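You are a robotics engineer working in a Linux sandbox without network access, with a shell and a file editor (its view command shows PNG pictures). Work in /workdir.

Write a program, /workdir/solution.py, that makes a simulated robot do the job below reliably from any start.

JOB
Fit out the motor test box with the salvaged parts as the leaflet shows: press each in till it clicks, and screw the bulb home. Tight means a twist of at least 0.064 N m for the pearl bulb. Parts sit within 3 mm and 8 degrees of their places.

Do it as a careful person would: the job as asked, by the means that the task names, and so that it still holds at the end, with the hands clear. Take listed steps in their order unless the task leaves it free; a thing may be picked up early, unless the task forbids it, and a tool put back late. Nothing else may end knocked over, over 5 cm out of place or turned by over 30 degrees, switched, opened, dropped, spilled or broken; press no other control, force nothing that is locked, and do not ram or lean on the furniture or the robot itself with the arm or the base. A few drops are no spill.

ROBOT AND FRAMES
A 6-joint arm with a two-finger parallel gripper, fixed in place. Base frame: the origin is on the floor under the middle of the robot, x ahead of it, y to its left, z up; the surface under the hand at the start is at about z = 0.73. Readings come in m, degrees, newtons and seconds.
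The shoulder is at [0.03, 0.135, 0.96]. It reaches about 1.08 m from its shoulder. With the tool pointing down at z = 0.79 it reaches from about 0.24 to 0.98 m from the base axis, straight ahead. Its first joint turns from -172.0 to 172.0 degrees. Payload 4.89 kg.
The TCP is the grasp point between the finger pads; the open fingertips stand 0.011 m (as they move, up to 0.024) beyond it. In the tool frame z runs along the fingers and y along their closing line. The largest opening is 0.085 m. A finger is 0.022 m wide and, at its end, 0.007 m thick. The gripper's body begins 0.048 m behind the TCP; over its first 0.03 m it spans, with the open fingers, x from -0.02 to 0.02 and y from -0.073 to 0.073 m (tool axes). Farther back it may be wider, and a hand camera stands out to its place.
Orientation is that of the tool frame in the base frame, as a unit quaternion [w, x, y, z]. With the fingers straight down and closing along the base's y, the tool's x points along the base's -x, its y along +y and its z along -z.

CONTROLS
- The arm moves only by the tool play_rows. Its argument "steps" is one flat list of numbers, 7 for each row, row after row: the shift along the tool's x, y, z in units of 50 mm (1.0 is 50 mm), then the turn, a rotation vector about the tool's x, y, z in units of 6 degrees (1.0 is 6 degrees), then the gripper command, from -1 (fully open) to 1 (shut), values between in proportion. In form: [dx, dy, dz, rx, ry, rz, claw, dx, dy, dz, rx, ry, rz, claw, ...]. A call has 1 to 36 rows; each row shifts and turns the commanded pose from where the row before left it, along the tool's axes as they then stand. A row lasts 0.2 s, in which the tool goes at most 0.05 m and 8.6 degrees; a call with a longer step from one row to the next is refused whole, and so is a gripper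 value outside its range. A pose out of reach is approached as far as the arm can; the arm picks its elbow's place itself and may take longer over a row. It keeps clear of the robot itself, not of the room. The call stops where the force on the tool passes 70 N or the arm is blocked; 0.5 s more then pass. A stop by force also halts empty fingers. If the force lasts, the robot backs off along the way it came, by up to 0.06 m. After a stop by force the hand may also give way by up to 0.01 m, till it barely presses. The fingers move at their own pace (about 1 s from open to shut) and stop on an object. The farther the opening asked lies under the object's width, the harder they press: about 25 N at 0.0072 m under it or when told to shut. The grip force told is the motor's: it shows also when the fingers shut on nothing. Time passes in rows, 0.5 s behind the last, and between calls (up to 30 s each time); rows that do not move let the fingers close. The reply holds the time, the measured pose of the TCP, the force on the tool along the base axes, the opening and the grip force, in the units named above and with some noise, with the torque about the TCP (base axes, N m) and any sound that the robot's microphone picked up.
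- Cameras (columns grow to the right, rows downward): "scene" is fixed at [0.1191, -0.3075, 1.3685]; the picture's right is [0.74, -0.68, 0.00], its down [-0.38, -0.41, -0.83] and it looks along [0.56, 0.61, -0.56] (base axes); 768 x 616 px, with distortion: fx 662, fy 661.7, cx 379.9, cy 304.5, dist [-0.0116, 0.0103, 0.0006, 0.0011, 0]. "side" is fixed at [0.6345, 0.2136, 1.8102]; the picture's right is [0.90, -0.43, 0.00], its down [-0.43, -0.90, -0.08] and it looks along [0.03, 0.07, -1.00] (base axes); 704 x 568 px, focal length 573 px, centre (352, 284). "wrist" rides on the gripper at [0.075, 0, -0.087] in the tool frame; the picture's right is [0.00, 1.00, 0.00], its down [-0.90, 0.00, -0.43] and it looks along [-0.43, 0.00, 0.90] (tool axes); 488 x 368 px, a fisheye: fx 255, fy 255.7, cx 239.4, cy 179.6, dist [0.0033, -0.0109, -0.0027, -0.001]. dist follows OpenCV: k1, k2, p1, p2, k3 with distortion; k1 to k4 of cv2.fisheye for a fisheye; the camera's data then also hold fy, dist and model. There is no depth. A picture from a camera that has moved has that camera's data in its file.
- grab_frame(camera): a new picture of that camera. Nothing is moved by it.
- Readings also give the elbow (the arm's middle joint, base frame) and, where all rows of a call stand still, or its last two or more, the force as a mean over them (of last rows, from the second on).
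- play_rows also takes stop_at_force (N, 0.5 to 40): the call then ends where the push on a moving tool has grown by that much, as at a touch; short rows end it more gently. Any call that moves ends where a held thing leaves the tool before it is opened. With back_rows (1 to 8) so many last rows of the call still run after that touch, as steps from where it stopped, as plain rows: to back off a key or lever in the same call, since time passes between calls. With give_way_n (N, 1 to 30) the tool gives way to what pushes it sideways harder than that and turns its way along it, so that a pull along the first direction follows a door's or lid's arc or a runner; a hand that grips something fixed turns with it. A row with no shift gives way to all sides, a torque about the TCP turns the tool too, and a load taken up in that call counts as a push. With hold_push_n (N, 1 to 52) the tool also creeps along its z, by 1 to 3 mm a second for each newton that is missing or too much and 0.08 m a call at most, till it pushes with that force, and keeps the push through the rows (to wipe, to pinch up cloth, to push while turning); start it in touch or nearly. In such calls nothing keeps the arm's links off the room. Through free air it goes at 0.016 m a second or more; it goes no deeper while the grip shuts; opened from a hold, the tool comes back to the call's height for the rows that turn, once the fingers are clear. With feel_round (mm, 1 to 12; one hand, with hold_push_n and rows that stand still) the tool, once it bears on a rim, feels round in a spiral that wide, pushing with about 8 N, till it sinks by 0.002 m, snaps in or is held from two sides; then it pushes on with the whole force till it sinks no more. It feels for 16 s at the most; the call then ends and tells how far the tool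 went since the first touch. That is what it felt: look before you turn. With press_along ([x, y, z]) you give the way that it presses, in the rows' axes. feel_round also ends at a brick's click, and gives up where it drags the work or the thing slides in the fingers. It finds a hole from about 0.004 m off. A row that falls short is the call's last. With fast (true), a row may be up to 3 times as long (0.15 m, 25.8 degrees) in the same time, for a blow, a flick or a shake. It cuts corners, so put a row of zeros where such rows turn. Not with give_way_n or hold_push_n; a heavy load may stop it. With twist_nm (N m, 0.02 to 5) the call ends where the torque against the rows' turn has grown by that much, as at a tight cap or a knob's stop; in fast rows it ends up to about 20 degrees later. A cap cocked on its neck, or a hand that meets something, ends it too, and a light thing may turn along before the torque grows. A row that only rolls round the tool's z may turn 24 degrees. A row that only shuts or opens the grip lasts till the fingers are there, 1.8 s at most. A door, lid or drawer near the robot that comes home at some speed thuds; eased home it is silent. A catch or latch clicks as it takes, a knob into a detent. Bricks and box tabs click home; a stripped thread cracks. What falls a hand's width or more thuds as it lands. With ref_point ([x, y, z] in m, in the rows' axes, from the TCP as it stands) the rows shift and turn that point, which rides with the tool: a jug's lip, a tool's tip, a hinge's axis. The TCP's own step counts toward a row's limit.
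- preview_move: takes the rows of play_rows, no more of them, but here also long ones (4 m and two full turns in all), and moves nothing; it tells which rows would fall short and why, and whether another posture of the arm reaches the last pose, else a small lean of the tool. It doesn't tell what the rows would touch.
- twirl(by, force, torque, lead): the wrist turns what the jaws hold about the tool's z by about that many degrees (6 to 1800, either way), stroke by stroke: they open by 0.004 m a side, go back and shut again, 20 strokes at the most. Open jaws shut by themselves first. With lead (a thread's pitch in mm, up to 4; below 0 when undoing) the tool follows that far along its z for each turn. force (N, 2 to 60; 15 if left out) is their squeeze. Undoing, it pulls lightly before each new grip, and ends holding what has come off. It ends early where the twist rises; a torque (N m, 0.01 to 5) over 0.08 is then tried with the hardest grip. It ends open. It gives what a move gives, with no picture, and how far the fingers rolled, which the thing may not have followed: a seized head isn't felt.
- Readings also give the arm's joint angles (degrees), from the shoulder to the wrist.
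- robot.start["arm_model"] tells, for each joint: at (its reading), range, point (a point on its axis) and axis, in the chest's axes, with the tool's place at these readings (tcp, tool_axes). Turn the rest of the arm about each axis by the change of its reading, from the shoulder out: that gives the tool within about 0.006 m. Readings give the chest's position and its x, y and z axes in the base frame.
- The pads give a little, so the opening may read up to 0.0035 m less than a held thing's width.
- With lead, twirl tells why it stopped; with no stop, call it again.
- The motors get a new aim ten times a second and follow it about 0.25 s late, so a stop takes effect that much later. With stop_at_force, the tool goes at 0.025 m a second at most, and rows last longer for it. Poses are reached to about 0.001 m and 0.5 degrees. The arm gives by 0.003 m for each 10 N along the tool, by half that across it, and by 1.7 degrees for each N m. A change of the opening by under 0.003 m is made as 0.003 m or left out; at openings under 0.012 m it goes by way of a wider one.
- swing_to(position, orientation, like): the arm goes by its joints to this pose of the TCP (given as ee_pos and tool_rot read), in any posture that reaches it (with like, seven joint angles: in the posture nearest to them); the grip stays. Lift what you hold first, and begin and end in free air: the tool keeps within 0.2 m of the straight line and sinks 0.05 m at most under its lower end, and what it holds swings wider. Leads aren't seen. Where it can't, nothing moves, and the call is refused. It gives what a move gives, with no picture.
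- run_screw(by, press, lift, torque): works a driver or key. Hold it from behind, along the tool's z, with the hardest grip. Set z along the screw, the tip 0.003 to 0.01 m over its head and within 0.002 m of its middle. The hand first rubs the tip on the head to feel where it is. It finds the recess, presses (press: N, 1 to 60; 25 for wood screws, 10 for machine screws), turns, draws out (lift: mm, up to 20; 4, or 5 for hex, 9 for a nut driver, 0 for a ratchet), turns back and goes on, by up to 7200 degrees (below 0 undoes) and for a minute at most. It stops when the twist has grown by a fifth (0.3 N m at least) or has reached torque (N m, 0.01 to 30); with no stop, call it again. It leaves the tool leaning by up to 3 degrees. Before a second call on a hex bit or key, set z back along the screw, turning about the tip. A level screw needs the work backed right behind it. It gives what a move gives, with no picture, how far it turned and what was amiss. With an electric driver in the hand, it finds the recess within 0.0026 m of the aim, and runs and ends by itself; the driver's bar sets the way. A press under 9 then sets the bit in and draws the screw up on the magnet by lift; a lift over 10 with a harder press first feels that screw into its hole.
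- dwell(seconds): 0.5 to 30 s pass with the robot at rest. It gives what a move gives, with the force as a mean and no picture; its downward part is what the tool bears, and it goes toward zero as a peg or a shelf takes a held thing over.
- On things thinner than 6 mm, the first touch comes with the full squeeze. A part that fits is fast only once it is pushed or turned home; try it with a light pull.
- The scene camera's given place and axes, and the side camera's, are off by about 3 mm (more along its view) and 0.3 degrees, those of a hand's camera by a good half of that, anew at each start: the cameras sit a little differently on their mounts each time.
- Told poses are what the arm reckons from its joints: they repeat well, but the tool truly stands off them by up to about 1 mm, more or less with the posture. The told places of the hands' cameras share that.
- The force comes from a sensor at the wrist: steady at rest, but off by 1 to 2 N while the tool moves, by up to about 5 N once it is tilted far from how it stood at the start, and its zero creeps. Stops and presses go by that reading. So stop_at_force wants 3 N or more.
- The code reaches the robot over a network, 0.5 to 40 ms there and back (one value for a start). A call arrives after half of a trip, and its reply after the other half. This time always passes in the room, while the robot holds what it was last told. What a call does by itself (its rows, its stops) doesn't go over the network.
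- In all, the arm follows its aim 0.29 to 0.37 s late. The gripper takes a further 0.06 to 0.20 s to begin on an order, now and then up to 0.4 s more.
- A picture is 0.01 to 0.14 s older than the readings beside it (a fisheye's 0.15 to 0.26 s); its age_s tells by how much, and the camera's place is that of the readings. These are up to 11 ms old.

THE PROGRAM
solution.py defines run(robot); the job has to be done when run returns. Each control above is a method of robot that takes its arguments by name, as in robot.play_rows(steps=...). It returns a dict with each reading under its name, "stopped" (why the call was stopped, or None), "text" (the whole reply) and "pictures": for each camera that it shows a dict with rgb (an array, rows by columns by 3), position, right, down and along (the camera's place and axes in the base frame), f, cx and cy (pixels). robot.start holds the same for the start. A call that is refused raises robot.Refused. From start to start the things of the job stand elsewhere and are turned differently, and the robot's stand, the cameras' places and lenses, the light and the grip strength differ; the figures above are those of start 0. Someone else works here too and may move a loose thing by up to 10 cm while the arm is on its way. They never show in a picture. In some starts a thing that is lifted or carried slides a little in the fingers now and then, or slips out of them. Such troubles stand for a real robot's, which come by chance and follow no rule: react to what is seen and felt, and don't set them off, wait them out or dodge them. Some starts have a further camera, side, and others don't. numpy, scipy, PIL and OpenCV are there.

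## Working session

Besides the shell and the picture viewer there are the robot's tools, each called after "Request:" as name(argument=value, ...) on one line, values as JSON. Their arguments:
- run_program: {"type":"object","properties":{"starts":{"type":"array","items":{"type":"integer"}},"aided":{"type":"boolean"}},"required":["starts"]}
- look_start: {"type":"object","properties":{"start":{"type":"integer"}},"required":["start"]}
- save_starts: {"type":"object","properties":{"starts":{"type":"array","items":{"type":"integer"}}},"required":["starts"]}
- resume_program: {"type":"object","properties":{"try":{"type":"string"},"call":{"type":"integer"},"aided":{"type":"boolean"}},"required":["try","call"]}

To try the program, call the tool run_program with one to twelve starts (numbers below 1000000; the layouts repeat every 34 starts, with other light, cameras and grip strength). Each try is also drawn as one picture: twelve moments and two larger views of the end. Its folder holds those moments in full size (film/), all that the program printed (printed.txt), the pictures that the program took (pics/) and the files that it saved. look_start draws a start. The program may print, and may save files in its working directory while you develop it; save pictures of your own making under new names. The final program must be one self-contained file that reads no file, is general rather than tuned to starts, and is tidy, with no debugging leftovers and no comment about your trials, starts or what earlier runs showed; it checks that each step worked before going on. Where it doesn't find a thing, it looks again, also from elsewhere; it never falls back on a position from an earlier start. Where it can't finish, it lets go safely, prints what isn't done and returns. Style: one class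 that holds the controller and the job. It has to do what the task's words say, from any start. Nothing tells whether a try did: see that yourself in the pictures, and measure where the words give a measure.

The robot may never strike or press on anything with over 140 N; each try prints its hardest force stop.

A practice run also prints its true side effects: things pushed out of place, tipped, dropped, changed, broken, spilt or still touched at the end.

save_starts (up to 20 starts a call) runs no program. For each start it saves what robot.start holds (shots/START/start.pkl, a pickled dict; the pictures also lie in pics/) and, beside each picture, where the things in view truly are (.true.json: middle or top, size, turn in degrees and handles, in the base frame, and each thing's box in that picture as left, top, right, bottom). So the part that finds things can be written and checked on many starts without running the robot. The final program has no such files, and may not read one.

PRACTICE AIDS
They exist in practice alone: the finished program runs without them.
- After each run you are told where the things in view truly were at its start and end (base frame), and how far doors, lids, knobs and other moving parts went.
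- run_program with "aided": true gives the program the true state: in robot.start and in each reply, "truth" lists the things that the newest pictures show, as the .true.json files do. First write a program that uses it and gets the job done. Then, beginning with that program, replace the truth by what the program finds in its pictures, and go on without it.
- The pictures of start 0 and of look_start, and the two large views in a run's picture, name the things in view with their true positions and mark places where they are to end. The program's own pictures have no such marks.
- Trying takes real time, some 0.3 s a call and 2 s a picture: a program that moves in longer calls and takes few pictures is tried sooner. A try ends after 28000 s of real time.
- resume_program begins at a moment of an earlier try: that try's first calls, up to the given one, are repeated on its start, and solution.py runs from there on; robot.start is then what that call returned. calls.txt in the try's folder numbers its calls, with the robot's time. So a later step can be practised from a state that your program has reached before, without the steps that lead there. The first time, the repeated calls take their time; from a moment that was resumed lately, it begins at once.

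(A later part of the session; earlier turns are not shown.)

Request:
run_program(starts=[112,113,114,115,116,117,118,119,120,121,122,123])

```text
start 112: the program ran to its end; ended at 982 s after 465 calls; force stops 0; side effects: none; picture: runs/038_start112/film.png
truly, at the start (base frame, m): porcelain fuse middle [0.614, 0.094, 0.753], turned 48.0 degrees; porcelain fuse middle [0.543, 0.48, 0.752], turned -2.0 degrees; porcelain fuse middle [0.843, 0.068, 0.752], turned 97.0 degrees; black relay middle [0.66, 0.535, 0.764], turned -90.0 degrees; blue relay middle [0.691, 0.034, 0.761], turned -30.0 degrees; grey capacitor middle [0.815, 0.619, 0.764], turned 45.0 degrees; yellow capacitor middle [0.711, 0.1, 0.759], turned -151.0 degrees; green pilot light middle [0.557, 0.708, 0.742], turned 129.0 degrees; red jumper link middle [0.665, 0.638, 0.76], turned 167.0 degrees; red jumper link middle [0.491, 0.173, 0.748], turned 82.0 degrees; pearl bulb middle [0.75, 0.535, 0.778], turned -90.0 degrees; motor test box middle [0.67, 0.32, 0.773], turned -90.0 degrees; fittings board middle [0.66, 0.32, 0.745], turned -90.0 degrees
truly, at the end (base frame, m): porcelain fuse middle [0.666, 0.331, 0.8], turned -90.0 degrees; porcelain fuse middle [0.665, 0.387, 0.8], turned 90.0 degrees; porcelain fuse middle [0.665, 0.443, 0.799], turned 90.0 degrees; black relay middle [0.665, 0.266, 0.799], turned -90.0 degrees; blue relay middle [0.666, 0.199, 0.798], turned -90.0 degrees; grey capacitor middle [0.732, 0.341, 0.813], turned 91.0 degrees; yellow capacitor middle [0.733, 0.266, 0.807], turned 89.0 degrees; green pilot light middle [0.733, 0.199, 0.802], turned 90.0 degrees; red jumper link middle [0.602, 0.414, 0.797], turned -90.0 degrees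; red jumper link middle [0.602, 0.232, 0.797], turned 90.0 degrees; pearl bulb middle [0.732, 0.426, 0.82], turned -90.0 degrees; motor test box middle [0.67, 0.321, 0.773], turned -90.0 degrees; fittings board middle [0.66, 0.32, 0.745], turned -90.0 degrees; leaflet middle [0.921, 0.312, 0.863], turned -90.0 degrees
blue relay: it has moved
All parts are home and the bulb is tight.

start 113: the program ran to its end; ended at 884 s after 417 calls; force stops 0; side effects: none; picture: runs/038_start113/film.png
truly, at the start (base frame, m): porcelain fuse middle [0.61, 0.155, 0.764], turned -90.0 degrees; porcelain fuse middle [0.541, 0.622, 0.752], turned 85.0 degrees; porcelain fuse middle [0.804, 0.079, 0.752], turned 79.0 degrees; black relay middle [0.61, 0.586, 0.764], turned 124.0 degrees; blue relay middle [0.669, 0.06, 0.762], turned -18.0 degrees; grey capacitor middle [0.761, 0.619, 0.757], turned -87.0 degrees; yellow capacitor middle [0.738, 0.15, 0.77], turned -15.0 degrees; green pilot light middle [0.355, 0.334, 0.742], turned -85.0 degrees; red jumper link middle [0.61, 0.625, 0.748], turned 18.0 degrees; red jumper link middle [0.485, 0.412, 0.76], turned 32.0 degrees; pearl bulb middle [0.7, 0.585, 0.778], turned -90.0 degrees; motor test box middle [0.62, 0.37, 0.773], turned -90.0 degrees; fittings board middle [0.61, 0.37, 0.745], turned -90.0 degrees
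truly, at the end (base frame, m): porcelain fuse middle [0.616, 0.436, 0.799], turned -90.0 degrees; porcelain fuse middle [0.616, 0.38, 0.799], turned 90.0 degrees; porcelain fuse middle [0.616, 0.492, 0.799], turned 90.0 degrees; black relay middle [0.615, 0.315, 0.799], turned -90.0 degrees; blue relay middle [0.615, 0.248, 0.798], turned -90.0 degrees; grey capacitor middle [0.682, 0.39, 0.813], turned -91.0 degrees; yellow capacitor middle [0.683, 0.315, 0.807], turned 91.0 degrees; green pilot light middle [0.682, 0.248, 0.802], turned -90.0 degrees; red jumper link middle [0.552, 0.282, 0.797], turned 90.0 degrees; red jumper link middle [0.552, 0.464, 0.797], turned -90.0 degrees; pearl bulb middle [0.682, 0.475, 0.82], turned -90.0 degrees; motor test box middle [0.62, 0.37, 0.773], turned -90.0 degrees; fittings board middle [0.61, 0.37, 0.745], turned -90.0 degrees; leaflet middle [0.888, 0.424, 0.863], turned -90.0 degrees
All parts are home and the bulb is tight.

start 114: the program ran to its end; ended at 1130 s after 548 calls; force stops 0; side effects: none; picture: runs/038_start114/film.png
truly, at the start (base frame, m): porcelain fuse middle [0.66, 0.155, 0.764], turned -90.0 degrees; porcelain fuse middle [0.509, 0.489, 0.751], turned 14.0 degrees; porcelain fuse middle [0.774, -0.04, 0.74], turned 39.0 degrees; black relay middle [0.66, 0.585, 0.764], turned -90.0 degrees; blue relay middle [0.63, 0.062, 0.761], turned -130.0 degrees; grey capacitor middle [0.707, 0.684, 0.759], turned -55.0 degrees; yellow capacitor middle [0.723, 0.145, 0.77], turned 59.0 degrees; green pilot light middle [0.489, 0.607, 0.753], turned 169.0 degrees; red jumper link middle [0.625, 0.639, 0.76], turned -72.0 degrees; red jumper link middle [0.473, 0.11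, 0.736], turned 102.0 degrees; pearl bulb middle [0.75, 0.585, 0.778], turned -90.0 degrees; motor test box middle [0.67, 0.37, 0.773], turned -90.0 degrees
truly, at the end (base frame, m): porcelain fuse middle [0.666, 0.437, 0.799], turned -90.0 degrees; porcelain fuse middle [0.666, 0.381, 0.799], turned 90.0 degrees; porcelain fuse middle [0.666, 0.493, 0.8], turned 90.0 degrees; black relay middle [0.666, 0.316, 0.799], turned -90.0 degrees; blue relay middle [0.666, 0.249, 0.798], turned -90.0 degrees; grey capacitor middle [0.733, 0.391, 0.813], turned -90.0 degrees; yellow capacitor middle [0.733, 0.316, 0.807], turned 92.0 degrees; green pilot light middle [0.733, 0.249, 0.802], turned 90.0 degrees; red jumper link middle [0.603, 0.282, 0.797], turned -90.0 degrees; red jumper link middle [0.603, 0.464, 0.797], turned -89.0 degrees; pearl bulb middle [0.733, 0.476, 0.82], turned -90.0 degrees; motor test box middle [0.671, 0.371, 0.773], turned -90.0 degrees; fittings board middle [0.66, 0.37, 0.745], turned -90.0 degrees; leaflet middle [0.918, 0.369, 0.863], turned -90.0 degrees
yellow capacitor: it did not go into its socket
yellow capacitor: it did not go into its socket
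All parts are home and the bulb is tight.

start 115: the program ran to its end; ended at 876 s after 398 calls; force stops 0; side effects: none; picture: runs/038_start115/film.png
truly, at the start (base frame, m): porcelain fuse middle [0.739, 0.188, 0.752], turned -138.0 degrees; porcelain fuse middle [0.565, 0.581, 0.752], turned -27.0 degrees; porcelain fuse middle [0.828, 0.028, 0.74], turned -12.0 degrees; black relay middle [0.61, 0.585, 0.764], turned -90.0 degrees; blue relay middle [0.616, 0.11, 0.761], turned 98.0 degrees; grey capacitor middle [0.72, 0.706, 0.764], turned 155.0 degrees; yellow capacitor middle [0.75, 0.34, 0.77], turned 50.0 degrees; green pilot light middle [0.492, 0.453, 0.765], turned 151.0 degrees; red jumper link middle [0.579, 0.681, 0.76], turned 59.0 degrees; red jumper link middle [0.405, 0.312, 0.736], turned -141.0 degrees; pearl bulb middle [0.7, 0.585, 0.778], turned -90.0 degrees; motor test box middle [0.62, 0.37, 0.773], turned -90.0 degrees; fittings board middle [0.61, 0.37, 0.745], turned -90.0 degrees; leaflet middle [0.88, 0.37, 0.863], turned -90.0 degrees
truly, at the end (base frame, m): porcelain fuse middle [0.615, 0.492, 0.8], turned -90.0 degrees; porcelain fuse middle [0.616, 0.436, 0.799], turned 90.0 degrees; porcelain fuse middle [0.616, 0.38, 0.8], turned 90.0 degrees; black relay middle [0.615, 0.315, 0.799], turned -90.0 degrees; blue relay middle [0.615, 0.248, 0.798], turned -90.0 degrees; grey capacitor middle [0.682, 0.39, 0.813], turned -89.0 degrees; yellow capacitor middle [0.683, 0.315, 0.807], turned -90.0 degrees; green pilot light middle [0.682, 0.248, 0.802], turned 90.0 degrees; red jumper link middle [0.552, 0.282, 0.797], turned -90.0 degrees; red jumper link middle [0.552, 0.464, 0.797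], turned 90.0 degrees; pearl bulb middle [0.682, 0.475, 0.82], turned -90.0 degrees; motor test box middle [0.62, 0.37, 0.773], turned -90.0 degrees; fittings board middle [0.61, 0.37, 0.745], turned -90.0 degrees; leaflet middle [0.88, 0.37, 0.863], turned -90.0 degrees
All parts are home and the bulb is tight.

start 116: the program ran to its end; ended at 837 s after 409 calls; force stops 0; side effects: none; picture: runs/038_start116/film.png
truly, at the start (base frame, m): porcelain fuse middle [0.821, 0.218, 0.743], turned 0.0 degrees; porcelain fuse middle [0.499, 0.615, 0.75], turned -64.0 degrees; porcelain fuse middle [0.649, 0.092, 0.764], turned -126.0 degrees; black relay middle [0.607, 0.569, 0.756], turned 174.0 degrees; blue relay middle [0.712, -0.062, 0.742], turned 99.0 degrees; grey capacitor middle [0.772, 0.707, 0.764], turned 178.0 degrees; yellow capacitor middle [0.71, 0.165, 0.759], turned -85.0 degrees; green pilot light middle [0.539, 0.503, 0.765], turned 6.0 degrees; red jumper link middle [0.708, 0.647, 0.76], turned -114.0 degrees; red jumper link middle [0.505, 0.102, 0.748], turned -123.0 degrees; pearl bulb middle [0.787, 0.595, 0.778], turned -58.0 degrees; motor test box middle [0.67, 0.37, 0.773], turned -90.0 degrees; fittings board middle [0.66, 0.37, 0.745], turned -90.0 degrees
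truly, at the end (base frame, m): porcelain fuse middle [0.665, 0.493, 0.8], turned 90.0 degrees; porcelain fuse middle [0.666, 0.381, 0.8], turned -90.0 degrees; porcelain fuse middle [0.666, 0.437, 0.799], turned 90.0 degrees; black relay middle [0.666, 0.316, 0.799], turned -90.0 degrees; blue relay middle [0.666, 0.249, 0.798], turned -89.0 degrees; grey capacitor middle [0.733, 0.391, 0.813], turned -89.0 degrees; yellow capacitor middle [0.733, 0.316, 0.807], turned -89.0 degrees; green pilot light middle [0.733, 0.249, 0.802], turned -90.0 degrees; red jumper link middle [0.602, 0.465, 0.797], turned 90.0 degrees; red jumper link middle [0.603, 0.283, 0.797], turned 90.0 degrees; pearl bulb middle [0.732, 0.476, 0.82], turned -161.0 degrees; motor test box middle [0.67, 0.371, 0.773], turned -90.0 degrees; fittings board middle [0.66, 0.37, 0.745], turned -90.0 degrees; leaflet middle [0.93, 0.37, 0.863], turned -90.0 degrees
All parts are home and the bulb is tight.

start 117: the program ran to its end; ended at 1097 s after 529 calls; force stops 0; side effects: none; picture: runs/038_start117/film.png
truly, at the start (base frame, m): porcelain fuse middle [0.659, 0.046, 0.752], turned -57.0 degrees; porcelain fuse middle [0.449, 0.543, 0.743], turned -178.0 degrees; porcelain fuse middle [0.726, 0.01, 0.755], turned 59.0 degrees; black relay middle [0.577, 0.458, 0.761], turned -121.0 degrees; blue relay middle [0.634, -0.051, 0.761], turned -126.0 degrees; grey capacitor middle [0.768, 0.515, 0.764], turned 101.0 degrees; yellow capacitor middle [0.737, 0.057, 0.77], turned -53.0 degrees; green pilot light middle [0.476, 0.352, 0.765], turned 106.0 degrees; red jumper link middle [0.648, 0.568, 0.76], turned -26.0 degrees; red jumper link middle [0.44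, 0.126, 0.748], turned -100.0 degrees; pearl bulb middle [0.7, 0.485, 0.778], turned -90.0 degrees; motor test box middle [0.62, 0.27, 0.773], turned -90.0 degrees; fittings board middle [0.61, 0.27, 0.745], turned -90.0 degrees
truly, at the end (base frame, m): porcelain fuse middle [0.616, 0.336, 0.8], turned 90.0 degrees; porcelain fuse middle [0.616, 0.392, 0.799], turned 90.0 degrees; porcelain fuse middle [0.616, 0.28, 0.799], turned 90.0 degrees; black relay middle [0.616, 0.215, 0.799], turned -90.0 degrees; blue relay middle [0.616, 0.148, 0.798], turned -90.0 degrees; grey capacitor middle [0.683, 0.29, 0.813], turned 90.0 degrees; yellow capacitor middle [0.683, 0.215, 0.807], turned 90.0 degrees; green pilot light middle [0.683, 0.148, 0.802], turned -90.0 degrees; red jumper link middle [0.553, 0.364, 0.797], turned -90.0 degrees; red jumper link middle [0.553, 0.182, 0.797], turned 90.0 degrees; pearl bulb middle [0.683, 0.375, 0.82], turned -90.0 degrees; motor test box middle [0.621, 0.27, 0.773], turned -90.0 degrees; fittings board middle [0.61, 0.27, 0.745], turned -90.0 degrees; leaflet middle [0.88, 0.232, 0.863], turned -92.0 degrees
black relay: it slipped out of the fingers
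yellow capacitor: it slipped out of the fingers
All parts are home and the bulb is tight.

start 118: the program ran to its end; ended at 887 s after 427 calls; force stops 0; side effects: none; picture: runs/038_start118/film.png
truly, at the start (base frame, m): porcelain fuse middle [0.563, -0.217, 0.752], turned 98.0 degrees; porcelain fuse middle [0.568, 0.264, 0.755], turned -26.0 degrees; porcelain fuse middle [0.787, -0.349, 0.752], turned -128.0 degrees; black relay middle [0.61, 0.185, 0.764], turned -90.0 degrees; blue relay middle [0.644, -0.364, 0.749], turned -22.0 degrees; grey capacitor middle [0.759, 0.306, 0.764], turned -50.0 degrees; yellow capacitor middle [0.668, -0.245, 0.77], turned 77.0 degrees; green pilot light middle [0.482, 0.26, 0.765], turned -5.0 degrees; red jumper link middle [0.685, 0.358, 0.736], turned -26.0 degrees; red jumper link middle [0.523, -0.3, 0.76], turned 145.0 degrees; pearl bulb middle [0.7, 0.185, 0.778], turned -90.0 degrees; motor test box middle [0.62, -0.03, 0.773], turned -90.0 degrees; fittings board middle [0.61, -0.03, 0.745], turned -90.0 degrees; leaflet middle [0.871, -0.013, 0.863], turned -91.0 degrees
truly, at the end (base frame, m): porcelain fuse middle [0.615, 0.036, 0.8], turned 90.0 degrees; porcelain fuse middle [0.615, -0.02, 0.799], turned 90.0 degrees; porcelain fuse middle [0.615, 0.092, 0.799], turned -90.0 degrees; black relay middle [0.615, -0.085, 0.799], turned -90.0 degrees; blue relay middle [0.616, -0.152, 0.798], turned -90.0 degrees; grey capacitor middle [0.683, -0.01, 0.813], turned -90.0 degrees; yellow capacitor middle [0.682, -0.085, 0.807], turned -90.0 degrees; green pilot light middle [0.683, -0.152, 0.802], turned -90.0 degrees; red jumper link middle [0.552, 0.064, 0.797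], turned -90.0 degrees; red jumper link middle [0.553, -0.118, 0.797], turned 90.0 degrees; pearl bulb middle [0.682, 0.075, 0.82], turned -90.0 degrees; motor test box middle [0.62, -0.03, 0.773], turned -90.0 degrees; fittings board middle [0.61, -0.03, 0.745], turned -90.0 degrees; leaflet middle [0.871, -0.013, 0.863], turned -91.0 degrees
All parts are home and the bulb is tight.

start 119: the program ran to its end; ended at 789 s after 372 calls; force stops 0; side effects: none; picture: runs/038_start119/film.png
truly, at the start (base frame, m): porcelain fuse middle [0.757, 0.215, 0.75], turned 4.0 degrees; porcelain fuse middle [0.397, 0.703, 0.74], turned -27.0 degrees; porcelain fuse middle [0.766, 0.108, 0.75], turned -171.0 degrees; black relay middle [0.639, 0.645, 0.763], turned -161.0 degrees; blue relay middle [0.584, 0.024, 0.742], turned 24.0 degrees; grey capacitor middle [0.561, 0.672, 0.759], turned -35.0 degrees; yellow capacitor middle [0.684, 0.236, 0.765], turned -164.0 degrees; green pilot light middle [0.455, 0.602, 0.753], turned 41.0 degrees; red jumper link middle [0.761, 0.755, 0.748], turned 59.0 degrees; red jumper link middle [0.486, 0.262, 0.76], turned -143.0 degrees; pearl bulb middle [0.7, 0.635, 0.778], turned -90.0 degrees
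truly, at the end (base frame, m): porcelain fuse middle [0.616, 0.487, 0.799], turned -90.0 degrees; porcelain fuse middle [0.616, 0.543, 0.8], turned -90.0 degrees; porcelain fuse middle [0.616, 0.431, 0.799], turned 90.0 degrees; black relay middle [0.616, 0.366, 0.799], turned -90.0 degrees; blue relay middle [0.616, 0.299, 0.798], turned -91.0 degrees; grey capacitor middle [0.682, 0.441, 0.813], turned 90.0 degrees; yellow capacitor middle [0.683, 0.366, 0.807], turned -90.0 degrees; green pilot light middle [0.683, 0.299, 0.802], turned 90.0 degrees; red jumper link middle [0.553, 0.333, 0.797], turned 90.0 degrees; red jumper link middle [0.553, 0.515, 0.797], turned 90.0 degrees; pearl bulb middle [0.683, 0.526, 0.82], turned -90.0 degrees; motor test box middle [0.621, 0.421, 0.773], turned -90.0 degrees; fittings board middle [0.61, 0.42, 0.745], turned -90.0 degrees; leaflet middle [0.88, 0.42, 0.863], turned -90.0 degrees
pilot light: it has turned between the fingers
All parts are home and the bulb is tight.

start 120: the program ran to its end; ended at 789 s after 383 calls; force stops 0; side effects: none; picture: runs/038_start120/film.png
truly, at the start (base frame, m): porcelain fuse middle [0.61, 0.155, 0.764], turned -90.0 degrees; porcelain fuse middle [0.449, 0.566, 0.741], turned 12.0 degrees; porcelain fuse middle [0.748, 0.102, 0.752], turned -115.0 degrees; black relay middle [0.61, 0.585, 0.764], turned -90.0 degrees; blue relay middle [0.608, 0.114, 0.754], turned 135.0 degrees; grey capacitor middle [0.57, 0.708, 0.764], turned 58.0 degrees; yellow capacitor middle [0.749, 0.171, 0.77], turned -69.0 degrees; green pilot light middle [0.472, 0.507, 0.765], turned -9.0 degrees; red jumper link middle [0.764, 0.678, 0.748], turned 93.0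 degrees; red jumper link middle [0.416, 0.173, 0.736], turned -153.0 degrees; pearl bulb middle [0.7, 0.585, 0.778], turned -90.0 degrees
truly, at the end (base frame, m): porcelain fuse middle [0.615, 0.437, 0.8], turned -90.0 degrees; porcelain fuse middle [0.615, 0.381, 0.799], turned 90.0 degrees; porcelain fuse middle [0.615, 0.493, 0.8], turned 90.0 degrees; black relay middle [0.615, 0.316, 0.799], turned -90.0 degrees; blue relay middle [0.615, 0.249, 0.798], turned -90.0 degrees; grey capacitor middle [0.683, 0.391, 0.813], turned -90.0 degrees; yellow capacitor middle [0.682, 0.316, 0.807], turned 89.0 degrees; green pilot light middle [0.682, 0.248, 0.802], turned -90.0 degrees; red jumper link middle [0.552, 0.283, 0.797], turned -90.0 degrees; red jumper link middle [0.552, 0.465, 0.797], turned 90.0 degrees; pearl bulb middle [0.682, 0.476, 0.82], turned -90.0 degrees; motor test box middle [0.62, 0.371, 0.773], turned -90.0 degrees; fittings board middle [0.61, 0.37, 0.745], turned -90.0 degrees; leaflet middle [0.883, 0.368, 0.863], turned -89.0 degrees
All parts are home and the bulb is tight.

start 121: the program ran to its end; ended at 815 s after 371 calls; force stops 0; side effects: none; picture: runs/038_start121/film.png
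truly, at the start (base frame, m): porcelain fuse middle [0.71, 0.105, 0.764], turned -90.0 degrees; porcelain fuse middle [0.52, 0.461, 0.752], turned -89.0 degrees; porcelain fuse middle [0.8, 0.067, 0.755], turned 131.0 degrees; black relay middle [0.71, 0.535, 0.764], turned -90.0 degrees; blue relay middle [0.668, -0.013, 0.749], turned -84.0 degrees; grey capacitor middle [0.75, 0.611, 0.776], turned 53.0 degrees; yellow capacitor middle [0.8, 0.109, 0.774], turned 0.0 degrees; green pilot light middle [0.583, 0.41, 0.765], turned 109.0 degrees; red jumper link middle [0.702, 0.658, 0.748], turned -83.0 degrees; red jumper link middle [0.591, 0.087, 0.76], turned -40.0 degrees; pearl bulb middle [0.8, 0.535, 0.778], turned -90.0 degrees
truly, at the end (base frame, m): porcelain fuse middle [0.716, 0.387, 0.799], turned -90.0 degrees; porcelain fuse middle [0.715, 0.443, 0.799], turned 90.0 degrees; porcelain fuse middle [0.716, 0.331, 0.799], turned 90.0 degrees; black relay middle [0.716, 0.266, 0.799], turned -90.0 degrees; blue relay middle [0.716, 0.199, 0.798], turned -90.0 degrees; grey capacitor middle [0.783, 0.341, 0.813], turned -89.0 degrees; yellow capacitor middle [0.783, 0.266, 0.807], turned -90.0 degrees; green pilot light middle [0.783, 0.199, 0.802], turned 90.0 degrees; red jumper link middle [0.652, 0.414, 0.797], turned 90.0 degrees; red jumper link middle [0.653, 0.232, 0.797], turned -90.0 degrees; pearl bulb middle [0.782, 0.426, 0.82], turned -90.0 degrees; motor test box middle [0.721, 0.321, 0.773], turned -90.0 degrees; fittings board middle [0.71, 0.32, 0.745], turned -90.0 degrees; leaflet middle [0.976, 0.333, 0.863], turned -89.0 degrees
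All parts are home and the bulb is tight.

start 122: the program ran to its end; ended at 874 s after 422 calls; force stops 0; side effects: none; picture: runs/038_start122/film.png
truly, at the start (base frame, m): porcelain fuse middle [0.664, 0.169, 0.752], turned -111.0 degrees; porcelain fuse middle [0.442, 0.425, 0.74], turned 35.0 degrees; porcelain fuse middle [0.597, 0.124, 0.763], turned -170.0 degrees; black relay middle [0.61, 0.585, 0.764], turned -90.0 degrees; blue relay middle [0.623, 0.03, 0.749], turned -7.0 degrees; grey capacitor middle [0.722, 0.741, 0.747], turned -25.0 degrees; yellow capacitor middle [0.735, 0.166, 0.77], turned -4.0 degrees; green pilot light middle [0.514, 0.625, 0.765], turned 52.0 degrees; red jumper link middle [0.61, 0.66, 0.762], turned 0.0 degrees; red jumper link middle [0.44, 0.208, 0.748], turned 48.0 degrees; pearl bulb middle [0.7, 0.585, 0.778], turned -90.0 degrees
truly, at the end (base frame, m): porcelain fuse middle [0.615, 0.436, 0.8], turned -90.0 degrees; porcelain fuse middle [0.615, 0.492, 0.8], turned -90.0 degrees; porcelain fuse middle [0.615, 0.38, 0.799], turned -90.0 degrees; black relay middle [0.615, 0.315, 0.799], turned -90.0 degrees; blue relay middle [0.615, 0.248, 0.798], turned -90.0 degrees; grey capacitor middle [0.682, 0.391, 0.813], turned -90.0 degrees; yellow capacitor middle [0.682, 0.316, 0.807], turned 91.0 degrees; green pilot light middle [0.682, 0.248, 0.802], turned 90.0 degrees; red jumper link middle [0.552, 0.282, 0.797], turned -90.0 degrees; red jumper link middle [0.552, 0.464, 0.797], turned -90.0 degrees; pearl bulb middle [0.682, 0.476, 0.82], turned -90.0 degrees; motor test box middle [0.62, 0.37, 0.773], turned -90.0 degrees; fittings board middle [0.61, 0.37, 0.745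], turned -90.0 degrees; leaflet middle [0.879, 0.355, 0.863], turned -89.0 degrees
pilot light: it slipped out of the fingers
All parts are home and the bulb is tight.

start 123: the program ran to its end; ended at 869 s after 413 calls; force stops 0; side effects: none; picture: runs/038_start123/film.png
truly, at the start (base frame, m): porcelain fuse middle [0.709, 0.056, 0.764], turned -90.0 degrees; porcelain fuse middle [0.657, 0.516, 0.752], turned -76.0 degrees; porcelain fuse middle [0.708, -0.122, 0.75], turned 7.0 degrees; black relay middle [0.666, 0.469, 0.762], turned 173.0 degrees; blue relay middle [0.739, -0.033, 0.761], turned -20.0 degrees; grey capacitor middle [0.751, 0.66, 0.747], turned 6.0 degrees; yellow capacitor middle [0.766, 0.072, 0.755], turned -132.0 degrees; green pilot light middle [0.591, 0.602, 0.753], turned -48.0 degrees; red jumper link middle [0.836, 0.608, 0.748], turned -139.0 degrees; red jumper link middle [0.638, 0.012, 0.76], turned 86.0 degrees; pearl bulb middle [0.8, 0.485, 0.778], turned -90.0 degrees; motor test box middle [0.72, 0.27, 0.773], turned -90.0 degrees; fittings board middle [0.71, 0.27, 0.745], turned -90.0 degrees
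truly, at the end (base frame, m): porcelain fuse middle [0.716, 0.336, 0.799], turned -90.0 degrees; porcelain fuse middle [0.715, 0.28, 0.8], turned 90.0 degrees; porcelain fuse middle [0.715, 0.392, 0.799], turned 90.0 degrees; black relay middle [0.716, 0.215, 0.799], turned -90.0 degrees; blue relay middle [0.716, 0.148, 0.798], turned -91.0 degrees; grey capacitor middle [0.783, 0.29, 0.813], turned -91.0 degrees; yellow capacitor middle [0.783, 0.215, 0.807], turned 91.0 degrees; green pilot light middle [0.783, 0.148, 0.802], turned -90.0 degrees; red jumper link middle [0.653, 0.364, 0.797], turned 90.0 degrees; red jumper link middle [0.653, 0.182, 0.797], turned -90.0 degrees; pearl bulb middle [0.783, 0.375, 0.82], turned -90.0 degrees; motor test box middle [0.721, 0.27, 0.773], turned -90.0 degrees; fittings board middle [0.71, 0.27, 0.745], turned -90.0 degrees; leaflet middle [0.982, 0.261, 0.863], turned -88.0 degrees
All parts are home and the bulb is tight.
```

Request:
run_program(starts=[124,125,126,127,128,129,130,131,132,133,134,135])

```text
start 124: the program ran to its end; ended at 866 s after 417 calls; force stops 0; side effects: none; picture: runs/039_start124/film.png
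truly, at the start (base frame, m): porcelain fuse middle [0.638, 0.165, 0.764], turned 167.0 degrees; porcelain fuse middle [0.48, 0.664, 0.752], turned 101.0 degrees; porcelain fuse middle [0.815, 0.016, 0.752], turned 37.0 degrees; black relay middle [0.66, 0.585, 0.764], turned -90.0 degrees; blue relay middle [0.799, 0.118, 0.761], turned 43.0 degrees; grey capacitor middle [0.818, 0.688, 0.764], turned -112.0 degrees; yellow capacitor middle [0.75, 0.155, 0.772], turned 0.0 degrees; green pilot light middle [0.539, 0.367, 0.765], turned -119.0 degrees; red jumper link middle [0.634, 0.689, 0.76], turned 23.0 degrees; red jumper link middle [0.58, 0.188, 0.76], turned -10.0 degrees; pearl bulb middle [0.75, 0.585, 0.778], turned -90.0 degrees
truly, at the end (base frame, m): porcelain fuse middle [0.666, 0.436, 0.799], turned 90.0 degrees; porcelain fuse middle [0.665, 0.492, 0.799], turned -90.0 degrees; porcelain fuse middle [0.665, 0.38, 0.799], turned 90.0 degrees; black relay middle [0.665, 0.315, 0.799], turned -90.0 degrees; blue relay middle [0.666, 0.248, 0.798], turned -90.0 degrees; grey capacitor middle [0.732, 0.39, 0.813], turned -90.0 degrees; yellow capacitor middle [0.733, 0.315, 0.807], turned -90.0 degrees; green pilot light middle [0.733, 0.249, 0.802], turned 90.0 degrees; red jumper link middle [0.602, 0.282, 0.797], turned -90.0 degrees; red jumper link middle [0.602, 0.464, 0.797], turned -90.0 degrees; pearl bulb middle [0.732, 0.475, 0.82], turned -90.0 degrees; motor test box middle [0.67, 0.37, 0.773], turned -90.0 degrees; fittings board middle [0.66, 0.37, 0.745], turned -90.0 degrees; leaflet middle [0.923, 0.412, 0.863], turned -89.0 degrees
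grey capacitor: it slipped out of the fingers
grey capacitor: it slipped out of the fingers
All parts are home and the bulb is tight.

start 125: the program ran to its end; ended at 799 s after 363 calls; force stops 0; side effects: none; picture: runs/039_start125/film.png
truly, at the start (base frame, m): porcelain fuse middle [0.61, 0.205, 0.764], turned -90.0 degrees; porcelain fuse middle [0.421, 0.593, 0.74], turned 16.0 degrees; porcelain fuse middle [0.67, 0.171, 0.752], turned 40.0 degrees; black relay middle [0.61, 0.635, 0.764], turned -90.0 degrees; blue relay middle [0.607, 0.081, 0.749], turned -15.0 degrees; grey capacitor middle [0.588, 0.801, 0.747], turned -3.0 degrees; yellow capacitor middle [0.7, 0.205, 0.772], turned 0.0 degrees; green pilot light middle [0.459, 0.319, 0.753], turned 89.0 degrees; red jumper link middle [0.646, 0.732, 0.76], turned 28.0 degrees; red jumper link middle [0.49, 0.202, 0.76], turned -42.0 degrees; pearl bulb middle [0.666, 0.618, 0.778], turned -175.0 degrees
truly, at the end (base frame, m): porcelain fuse middle [0.616, 0.487, 0.799], turned -90.0 degrees; porcelain fuse middle [0.615, 0.543, 0.799], turned -90.0 degrees; porcelain fuse middle [0.616, 0.431, 0.799], turned -90.0 degrees; black relay middle [0.615, 0.366, 0.799], turned -90.0 degrees; blue relay middle [0.616, 0.299, 0.798], turned -90.0 degrees; grey capacitor middle [0.682, 0.441, 0.813], turned 91.0 degrees; yellow capacitor middle [0.683, 0.366, 0.807], turned -90.0 degrees; green pilot light middle [0.683, 0.299, 0.802], turned -90.0 degrees; red jumper link middle [0.552, 0.515, 0.797], turned -90.0 degrees; red jumper link middle [0.553, 0.333, 0.797], turned -90.0 degrees; pearl bulb middle [0.682, 0.526, 0.82], turned -171.0 degrees; motor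 test box middle [0.62, 0.421, 0.773], turned -90.0 degrees; fittings board middle [0.61, 0.42, 0.745], turned -90.0 degrees; leaflet middle [0.879, 0.422, 0.863], turned -89.0 degrees
All parts are home and the bulb is tight.

start 126: the program ran to its end; ended at 1685 s after 904 calls; force stops 0; side effects: none; picture: runs/039_start126/film.png
truly, at the start (base frame, m): porcelain fuse middle [0.662, 0.081, 0.752], turned -110.0 degrees; porcelain fuse middle [0.544, 0.498, 0.742], turned 5.0 degrees; porcelain fuse middle [0.721, -0.02, 0.764], turned -77.0 degrees; black relay middle [0.678, 0.479, 0.762], turned 169.0 degrees; blue relay middle [0.846, -0.105, 0.742], turned 0.0 degrees; grey capacitor middle [0.674, 0.535, 0.776], turned -158.0 degrees; yellow capacitor middle [0.866, 0.078, 0.751], turned -102.0 degrees; green pilot light middle [0.588, 0.434, 0.765], turned -179.0 degrees; red jumper link middle [0.751, 0.574, 0.748], turned -56.0 degrees; red jumper link middle [0.63, -0.004, 0.76], turned 96.0 degrees; pearl bulb middle [0.8, 0.485, 0.778], turned -90.0 degrees
truly, at the end (base frame, m): porcelain fuse middle [0.715, 0.337, 0.8], turned -90.0 degrees; porcelain fuse middle [0.715, 0.393, 0.799], turned 90.0 degrees; porcelain fuse middle [0.715, 0.281, 0.799], turned -90.0 degrees; black relay middle [0.715, 0.216, 0.799], turned -90.0 degrees; blue relay middle [0.715, 0.149, 0.798], turned -90.0 degrees; grey capacitor middle [0.936, 1.062, 0.747], turned -118.0 degrees; yellow capacitor middle [0.782, 0.216, 0.807], turned -92.0 degrees; green pilot light middle [0.782, 0.149, 0.802], turned 90.0 degrees; red jumper link middle [0.652, 0.365, 0.797], turned -90.0 degrees; red jumper link middle [0.652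, 0.183, 0.797], turned -90.0 degrees; pearl bulb middle [0.782, 0.376, 0.82], turned -90.0 degrees; motor test box middle [0.72, 0.271, 0.773], turned -90.0 degrees; fittings board middle [0.71, 0.27, 0.745], turned -90.0 degrees; leaflet middle [0.982, 0.278, 0.863], turned -89.0 degrees
black relay: it has moved
grey capacitor: it was not found
grey capacitor: it was not found
grey capacitor: it was not found
Not done: grey capacitor

start 127: the program ran to its end; ended at 1138 s after 584 calls; force stops 0; side effects: none; picture: runs/039_start127/film.png
truly, at the start (base frame, m): porcelain fuse middle [0.677, 0.473, 0.743], turned -111.0 degrees; porcelain fuse middle [0.116, 0.532, 0.74], turned -116.0 degrees; porcelain fuse middle [0.722, 0.296, 0.752], turned -143.0 degrees; black relay middle [0.544, 0.616, 0.754], turned 47.0 degrees; blue relay middle [0.627, 0.271, 0.761], turned -154.0 degrees; grey capacitor middle [0.33, 0.824, 0.764], turned 73.0 degrees; yellow capacitor middle [0.599, 0.38, 0.755], turned -44.0 degrees; green pilot light middle [0.26, 0.505, 0.765], turned 160.0 degrees; red jumper link middle [0.267, 0.616, 0.76], turned -39.0 degrees; red jumper link middle [0.552, 0.235, 0.76], turned 46.0 degrees; pearl bulb middle [0.394, 0.713, 0.778], turned -81.0 degrees; motor test box middle [0.46, 0.488, 0.773], turned -45.0 degrees; fittings board middle [0.453, 0.481, 0.745], turned -45.0 degrees; leaflet middle [0.643, 0.672, 0.863], turned -45.0 degrees
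truly, at the end (base frame, m): porcelain fuse middle [0.37, 0.571, 0.799], turned 135.0 degrees; porcelain fuse middle [0.449, 0.492, 0.799], turned -45.0 degrees; porcelain fuse middle [0.41, 0.531, 0.799], turned -45.0 degrees; black relay middle [0.544, 0.615, 0.754], turned 49.0 degrees; blue relay middle [0.543, 0.398, 0.798], turned -45.0 degrees; grey capacitor middle [0.489, 0.546, 0.813], turned -45.0 degrees; yellow capacitor middle [0.543, 0.493, 0.807], turned -45.0 degrees; green pilot light middle [0.59, 0.446, 0.802], turned 135.0 degrees; red jumper link middle [0.345, 0.506, 0.797], turned -45.0 degrees; red jumper link middle [0.474, 0.378, 0.797], turned -45.0 degrees; pearl bulb middle [0.429, 0.606, 0.82], turned -36.0 degrees; motor test box middle [0.46, 0.488, 0.773], turned -45.0 degrees; fittings board middle [0.453, 0.481, 0.745], turned -45.0 degrees; leaflet middle [0.644, 0.672, 0.863], turned -45.0 degrees
blue relay: it has moved
black relay: it was not found
black relay: it was not found
black relay: it was not found
Not done: black relay

start 128: the program ran to its end; ended at 797 s after 376 calls; force stops 0; side effects: none; picture: runs/039_start128/film.png
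truly, at the start (base frame, m): porcelain fuse middle [0.61, 0.055, 0.764], turned -90.0 degrees; porcelain fuse middle [0.411, 0.57, 0.74], turned -70.0 degrees; porcelain fuse middle [0.766, -0.061, 0.743], turned -27.0 degrees; black relay middle [0.557, 0.479, 0.756], turned -94.0 degrees; blue relay middle [0.654, -0.064, 0.749], turned 178.0 degrees; grey capacitor middle [0.745, 0.541, 0.776], turned 102.0 degrees; yellow capacitor middle [0.779, 0.272, 0.755], turned -91.0 degrees; green pilot light middle [0.399, 0.24, 0.742], turned 110.0 degrees; red jumper link middle [0.575, 0.627, 0.736], turned 4.0 degrees; red jumper link middle [0.521, -0.027, 0.76], turned 19.0 degrees; pearl bulb middle [0.659, 0.475, 0.778], turned -1.0 degrees; motor test box middle [0.62, 0.27, 0.773], turned -90.0 degrees; fittings board middle [0.61, 0.27, 0.745], turned -90.0 degrees; leaflet middle [0.88, 0.27, 0.863], turned -90.0 degrees
truly, at the end (base frame, m): porcelain fuse middle [0.616, 0.336, 0.799], turned -90.0 degrees; porcelain fuse middle [0.616, 0.392, 0.8], turned -90.0 degrees; porcelain fuse middle [0.616, 0.28, 0.799], turned 90.0 degrees; black relay middle [0.616, 0.215, 0.799], turned -90.0 degrees; blue relay middle [0.616, 0.148, 0.798], turned -90.0 degrees; grey capacitor middle [0.683, 0.29, 0.813], turned -91.0 degrees; yellow capacitor middle [0.683, 0.215, 0.807], turned -88.0 degrees; green pilot light middle [0.683, 0.148, 0.802], turned -90.0 degrees; red jumper link middle [0.552, 0.364, 0.797], turned 90.0 degrees; red jumper link middle [0.553, 0.182, 0.797], turned -90.0 degrees; pearl bulb middle [0.682, 0.375, 0.82], turned -3.0 degrees; motor test box middle [0.621, 0.27, 0.773], turned -90.0 degrees; fittings board middle [0.61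, 0.27, 0.745], turned -90.0 degrees; leaflet middle [0.88, 0.27, 0.863], turned -90.0 degrees
All parts are home and the bulb is tight.

start 129: the program ran to its end; ended at 849 s after 395 calls; force stops 0; side effects: none; picture: runs/039_start129/film.png
truly, at the start (base frame, m): porcelain fuse middle [0.823, 0.072, 0.743], turned 179.0 degrees; porcelain fuse middle [0.464, 0.295, 0.74], turned -38.0 degrees; porcelain fuse middle [0.664, -0.132, 0.752], turned 83.0 degrees; black relay middle [0.7, 0.302, 0.756], turned 103.0 degrees; blue relay middle [0.708, -0.178, 0.761], turned -89.0 degrees; grey capacitor middle [0.588, 0.524, 0.747], turned 155.0 degrees; yellow capacitor middle [0.75, -0.095, 0.772], turned 0.0 degrees; green pilot light middle [0.479, 0.373, 0.753], turned 125.0 degrees; red jumper link middle [0.812, 0.441, 0.748], turned -79.0 degrees; red jumper link middle [0.6, -0.26, 0.736], turned -64.0 degrees; pearl bulb middle [0.75, 0.335, 0.778], turned -90.0 degrees
truly, at the end (base frame, m): porcelain fuse middle [0.666, 0.13, 0.799], turned 90.0 degrees; porcelain fuse middle [0.666, 0.242, 0.8], turned -90.0 degrees; porcelain fuse middle [0.666, 0.186, 0.8], turned -90.0 degrees; black relay middle [0.666, 0.065, 0.799], turned -89.0 degrees; blue relay middle [0.666, -0.002, 0.798], turned -90.0 degrees; grey capacitor middle [0.733, 0.14, 0.813], turned 90.0 degrees; yellow capacitor middle [0.733, 0.065, 0.807], turned -90.0 degrees; green pilot light middle [0.733, -0.002, 0.802], turned 90.0 degrees; red jumper link middle [0.603, 0.214, 0.797], turned 90.0 degrees; red jumper link middle [0.603, 0.032, 0.797], turned 90.0 degrees; pearl bulb middle [0.733, 0.225, 0.82], turned -90.0 degrees; motor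 test box middle [0.671, 0.12, 0.773], turned -90.0 degrees; fittings board middle [0.66, 0.12, 0.745], turned -90.0 degrees; leaflet middle [0.935, 0.01, 0.863], turned -90.0 degrees
All parts are home and the bulb is tight.

start 130: the program ran to its end; ended at 811 s after 382 calls; force stops 0; side effects: none; picture: runs/039_start130/film.png
truly, at the start (base frame, m): porcelain fuse middle [0.61, -0.045, 0.764], turned -90.0 degrees; porcelain fuse middle [0.461, 0.539, 0.752], turned 26.0 degrees; porcelain fuse middle [0.521, -0.22, 0.75], turned 134.0 degrees; black relay middle [0.57, 0.376, 0.762], turned -93.0 degrees; blue relay middle [0.807, -0.094, 0.742], turned 62.0 degrees; grey capacitor middle [0.661, 0.444, 0.759], turned 172.0 degrees; yellow capacitor middle [0.7, -0.045, 0.772], turned 0.0 degrees; green pilot light middle [0.47, 0.38, 0.765], turned -109.0 degrees; red jumper link middle [0.768, 0.439, 0.748], turned -115.0 degrees; red jumper link middle [0.48, 0.028, 0.76], turned 80.0 degrees; pearl bulb middle [0.7, 0.385, 0.778], turned -90.0 degrees; motor test box middle [0.62, 0.17, 0.773], turned -90.0 degrees; fittings board middle [0.61, 0.17, 0.745], turned -90.0 degrees
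truly, at the end (base frame, m): porcelain fuse middle [0.616, 0.236, 0.799], turned -90.0 degrees; porcelain fuse middle [0.616, 0.18, 0.8], turned -90.0 degrees; porcelain fuse middle [0.615, 0.292, 0.799], turned -90.0 degrees; black relay middle [0.616, 0.115, 0.799], turned -89.0 degrees; blue relay middle [0.616, 0.048, 0.798], turned -89.0 degrees; grey capacitor middle [0.682, 0.19, 0.813], turned 91.0 degrees; yellow capacitor middle [0.683, 0.115, 0.807], turned -90.0 degrees; green pilot light middle [0.683, 0.048, 0.802], turned -90.0 degrees; red jumper link middle [0.553, 0.082, 0.797], turned 90.0 degrees; red jumper link middle [0.553, 0.264, 0.797], turned 90.0 degrees; pearl bulb middle [0.682, 0.275, 0.82], turned -90.0 degrees; motor test box middle [0.621, 0.17, 0.773], turned -90.0 degrees; fittings board middle [0.61, 0.17, 0.745], turned -90.0 degrees; leaflet middle [0.87, 0.16, 0.863], turned -89.0 degrees
All parts are home and the bulb is tight.

start 131: the program ran to its end; ended at 795 s after 376 calls; force stops 0; side effects: none; picture: runs/039_start131/film.png
truly, at the start (base frame, m): porcelain fuse middle [0.61, 0.255, 0.764], turned -90.0 degrees; porcelain fuse middle [0.45, 0.727, 0.747], turned 9.0 degrees; porcelain fuse middle [0.582, 0.199, 0.755], turned -37.0 degrees; black relay middle [0.61, 0.685, 0.764], turned -90.0 degrees; blue relay middle [0.653, 0.184, 0.761], turned -87.0 degrees; grey capacitor middle [0.747, 0.762, 0.776], turned 93.0 degrees; yellow capacitor middle [0.7, 0.255, 0.772], turned 0.0 degrees; green pilot light middle [0.473, 0.576, 0.765], turned 3.0 degrees; red jumper link middle [0.576, 0.75, 0.76], turned -94.0 degrees; red jumper link middle [0.446, 0.236, 0.748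], turned 41.0 degrees; pearl bulb middle [0.7, 0.685, 0.778], turned -90.0 degrees
truly, at the end (base frame, m): porcelain fuse middle [0.615, 0.536, 0.799], turned -90.0 degrees; porcelain fuse middle [0.615, 0.592, 0.8], turned 90.0 degrees; porcelain fuse middle [0.615, 0.48, 0.799], turned -90.0 degrees; black relay middle [0.615, 0.415, 0.799], turned -90.0 degrees; blue relay middle [0.615, 0.348, 0.798], turned -90.0 degrees; grey capacitor middle [0.682, 0.49, 0.813], turned 90.0 degrees; yellow capacitor middle [0.682, 0.415, 0.807], turned -90.0 degrees; green pilot light middle [0.682, 0.348, 0.802], turned -90.0 degrees; red jumper link middle [0.552, 0.564, 0.797], turned -90.0 degrees; red jumper link middle [0.552, 0.382, 0.797], turned -90.0 degrees; pearl bulb middle [0.682, 0.575, 0.82], turned -90.0 degrees; motor test box middle [0.62, 0.47, 0.773], turned -90.0 degrees; fittings board middle [0.61, 0.47, 0.745], turned -90.0 degrees; leaflet middle [0.883, 0.504, 0.863], turned -90.0 degrees
All parts are home and the bulb is tight.

start 132: the program ran to its end; ended at 816 s after 426 calls; force stops 0; side effects: none; picture: runs/039_start132/film.png
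truly, at the start (base frame, m): porcelain fuse middle [0.61, 0.055, 0.764], turned -90.0 degrees; porcelain fuse middle [0.392, 0.392, 0.74], turned 93.0 degrees; porcelain fuse middle [0.636, -0.066, 0.75], turned 65.0 degrees; black relay middle [0.61, 0.485, 0.764], turned -90.0 degrees; blue relay middle [0.582, 0.003, 0.761], turned 149.0 degrees; grey capacitor middle [0.74, 0.563, 0.776], turned -85.0 degrees; yellow capacitor middle [0.7, 0.055, 0.772], turned 0.0 degrees; green pilot light middle [0.46, 0.492, 0.753], turned 82.0 degrees; red jumper link middle [0.584, 0.609, 0.748], turned 25.0 degrees; red jumper link middle [0.476, 0.139, 0.76], turned 28.0 degrees; pearl bulb middle [0.7, 0.485, 0.778], turned -90.0 degrees; motor test box middle [0.62, 0.27, 0.773], turned -90.0 degrees; fittings board middle [0.61, 0.27, 0.745], turned -90.0 degrees
truly, at the end (base frame, m): porcelain fuse middle [0.616, 0.336, 0.799], turned -90.0 degrees; porcelain fuse middle [0.616, 0.392, 0.8], turned 90.0 degrees; porcelain fuse middle [0.616, 0.28, 0.799], turned -90.0 degrees; black relay middle [0.616, 0.215, 0.799], turned -90.0 degrees; blue relay middle [0.616, 0.148, 0.798], turned -90.0 degrees; grey capacitor middle [0.683, 0.29, 0.813], turned 90.0 degrees; yellow capacitor middle [0.682, 0.215, 0.807], turned -90.0 degrees; green pilot light middle [0.683, 0.148, 0.802], turned 90.0 degrees; red jumper link middle [0.553, 0.182, 0.797], turned -90.0 degrees; red jumper link middle [0.553, 0.364, 0.797], turned 90.0 degrees; pearl bulb middle [0.683, 0.375, 0.82], turned -90.0 degrees; motor test box middle [0.621, 0.27, 0.773], turned -90.0 degrees; fittings board middle [0.61, 0.27, 0.745], turned -90.0 degrees; leaflet middle [0.88, 0.293,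 0.863], turned -92.0 degrees
fuse: it has moved
All parts are home and the bulb is tight.

start 133: the program ran to its end; ended at 850 s after 420 calls; force stops 0; side effects: none; picture: runs/039_start133/film.png
truly, at the start (base frame, m): porcelain fuse middle [0.61, -0.044, 0.764], turned -89.0 degrees; porcelain fuse middle [0.469, 0.544, 0.752], turned 7.0 degrees; porcelain fuse middle [0.619, -0.076, 0.755], turned 90.0 degrees; black relay middle [0.579, 0.365, 0.762], turned -164.0 degrees; blue relay middle [0.74, -0.189, 0.741], turned 101.0 degrees; grey capacitor middle [0.646, 0.543, 0.747], turned 14.0 degrees; yellow capacitor middle [0.7, -0.045, 0.772], turned 0.0 degrees; green pilot light middle [0.406, 0.352, 0.742], turned 148.0 degrees; red jumper link middle [0.801, 0.452, 0.736], turned -97.0 degrees; red jumper link middle [0.488, 0.267, 0.76], turned -66.0 degrees; pearl bulb middle [0.645, 0.368, 0.778], turned -172.0 degrees; motor test box middle [0.62, 0.17, 0.773], turned -90.0 degrees; fittings board middle [0.61, 0.17, 0.745], turned -90.0 degrees
truly, at the end (base frame, m): porcelain fuse middle [0.616, 0.18, 0.8], turned -90.0 degrees; porcelain fuse middle [0.615, 0.292, 0.799], turned -90.0 degrees; porcelain fuse middle [0.615, 0.236, 0.799], turned 90.0 degrees; black relay middle [0.616, 0.115, 0.799], turned -90.0 degrees; blue relay middle [0.616, 0.048, 0.798], turned -90.0 degrees; grey capacitor middle [0.682, 0.19, 0.813], turned -90.0 degrees; yellow capacitor middle [0.683, 0.115, 0.807], turned -90.0 degrees; green pilot light middle [0.683, 0.048, 0.802], turned -90.0 degrees; red jumper link middle [0.553, 0.264, 0.797], turned 90.0 degrees; red jumper link middle [0.553, 0.082, 0.797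], turned -90.0 degrees; pearl bulb middle [0.682, 0.275, 0.82], turned -173.0 degrees; motor test box middle [0.621, 0.17, 0.773], turned -90.0 degrees; fittings board middle [0.61, 0.17, 0.745], turned -90.0 degrees; leaflet middle [0.875, 0.198, 0.863], turned -89.0 degrees
jumper link: it slipped out of the fingers
All parts are home and the bulb is tight.

start 134: the program ran to its end; ended at 918 s after 440 calls; force stops 0; side effects: none; picture: runs/039_start134/film.png
truly, at the start (base frame, m): porcelain fuse middle [0.572, 0.157, 0.765], turned -90.0 degrees; porcelain fuse middle [0.564, 0.595, 0.752], turned 61.0 degrees; porcelain fuse middle [0.736, -0.009, 0.74], turned -32.0 degrees; black relay middle [0.61, 0.585, 0.764], turned -90.0 degrees; blue relay middle [0.595, 0.108, 0.761], turned 99.0 degrees; grey capacitor middle [0.771, 0.744, 0.747], turned -15.0 degrees; yellow capacitor middle [0.747, 0.175, 0.77], turned 134.0 degrees; green pilot light middle [0.43, 0.595, 0.753], turned 90.0 degrees; red jumper link middle [0.566, 0.72, 0.736], turned 31.0 degrees; red jumper link middle [0.551, 0.053, 0.76], turned -143.0 degrees; pearl bulb middle [0.7, 0.585, 0.778], turned -90.0 degrees
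truly, at the end (base frame, m): porcelain fuse middle [0.615, 0.381, 0.799], turned -90.0 degrees; porcelain fuse middle [0.615, 0.437, 0.799], turned -90.0 degrees; porcelain fuse middle [0.615, 0.493, 0.8], turned 90.0 degrees; black relay middle [0.615, 0.316, 0.799], turned -90.0 degrees; blue relay middle [0.615, 0.249, 0.798], turned -90.0 degrees; grey capacitor middle [0.682, 0.391, 0.813], turned -90.0 degrees; yellow capacitor middle [0.682, 0.316, 0.807], turned -89.0 degrees; green pilot light middle [0.682, 0.249, 0.802], turned 90.0 degrees; red jumper link middle [0.552, 0.465, 0.797], turned 90.0 degrees; red jumper link middle [0.552, 0.283, 0.797], turned 90.0 degrees; pearl bulb middle [0.682, 0.476, 0.82], turned -90.0 degrees; motor test box middle [0.62, 0.371, 0.773], turned -90.0 degrees; fittings board middle [0.609, 0.371, 0.745], turned -90.0 degrees; leaflet middle [0.881, 0.396, 0.863], turned -90.0 degrees
jumper link: it slipped out of the fingers
All parts are home and the bulb is tight.

start 135: the program ran to its end; ended at 983 s after 457 calls; force stops 0; side effects: none; picture: runs/039_start135/film.png
truly, at the start (base frame, m): porcelain fuse middle [0.558, -0.229, 0.752], turned -68.0 degrees; porcelain fuse middle [0.488, 0.192, 0.755], turned 4.0 degrees; porcelain fuse middle [0.804, -0.337, 0.752], turned -94.0 degrees; black relay middle [0.61, 0.185, 0.764], turned -90.0 degrees; blue relay middle [0.653, -0.306, 0.761], turned -141.0 degrees; grey capacitor middle [0.808, 0.223, 0.747], turned 50.0 degrees; yellow capacitor middle [0.774, -0.2, 0.753], turned 91.0 degrees; green pilot light middle [0.488, 0.115, 0.765], turned 176.0 degrees; red jumper link middle [0.575, 0.241, 0.76], turned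 -135.0 degrees; red jumper link middle [0.473, -0.028, 0.76], turned 100.0 degrees; pearl bulb middle [0.7, 0.185, 0.778], turned -90.0 degrees; motor test box middle [0.62, -0.03, 0.773], turned -90.0 degrees; fittings board middle [0.61, -0.03, 0.745], turned -90.0 degrees; leaflet middle [0.88, -0.03, 0.863], turned -90.0 degrees
truly, at the end (base frame, m): porcelain fuse middle [0.615, 0.036, 0.799], turned -90.0 degrees; porcelain fuse middle [0.616, -0.02, 0.799], turned -90.0 degrees; porcelain fuse middle [0.615, 0.092, 0.8], turned 90.0 degrees; black relay middle [0.616, -0.085, 0.799], turned -90.0 degrees; blue relay middle [0.616, -0.152, 0.798], turned -90.0 degrees; grey capacitor middle [0.682, -0.01, 0.813], turned 89.0 degrees; yellow capacitor middle [0.683, -0.085, 0.807], turned -88.0 degrees; green pilot light middle [0.683, -0.152, 0.802], turned 90.0 degrees; red jumper link middle [0.552, 0.064, 0.797], turned 90.0 degrees; red jumper link middle [0.553, -0.118, 0.797], turned 90.0 degrees; pearl bulb middle [0.682, 0.075, 0.82], turned -90.0 degrees; motor test box middle [0.621, -0.03, 0.773], turned -90.0 degrees; fittings board middle [0.61, -0.03, 0.745], turned -90.0 degrees; leaflet middle [0.88, -0.03, 0.863], turned -90.0 degrees
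yellow capacitor: the fingers met something
grey capacitor: the fingers met something
grey capacitor: the fingers met something
All parts are home and the bulb is tight.
```

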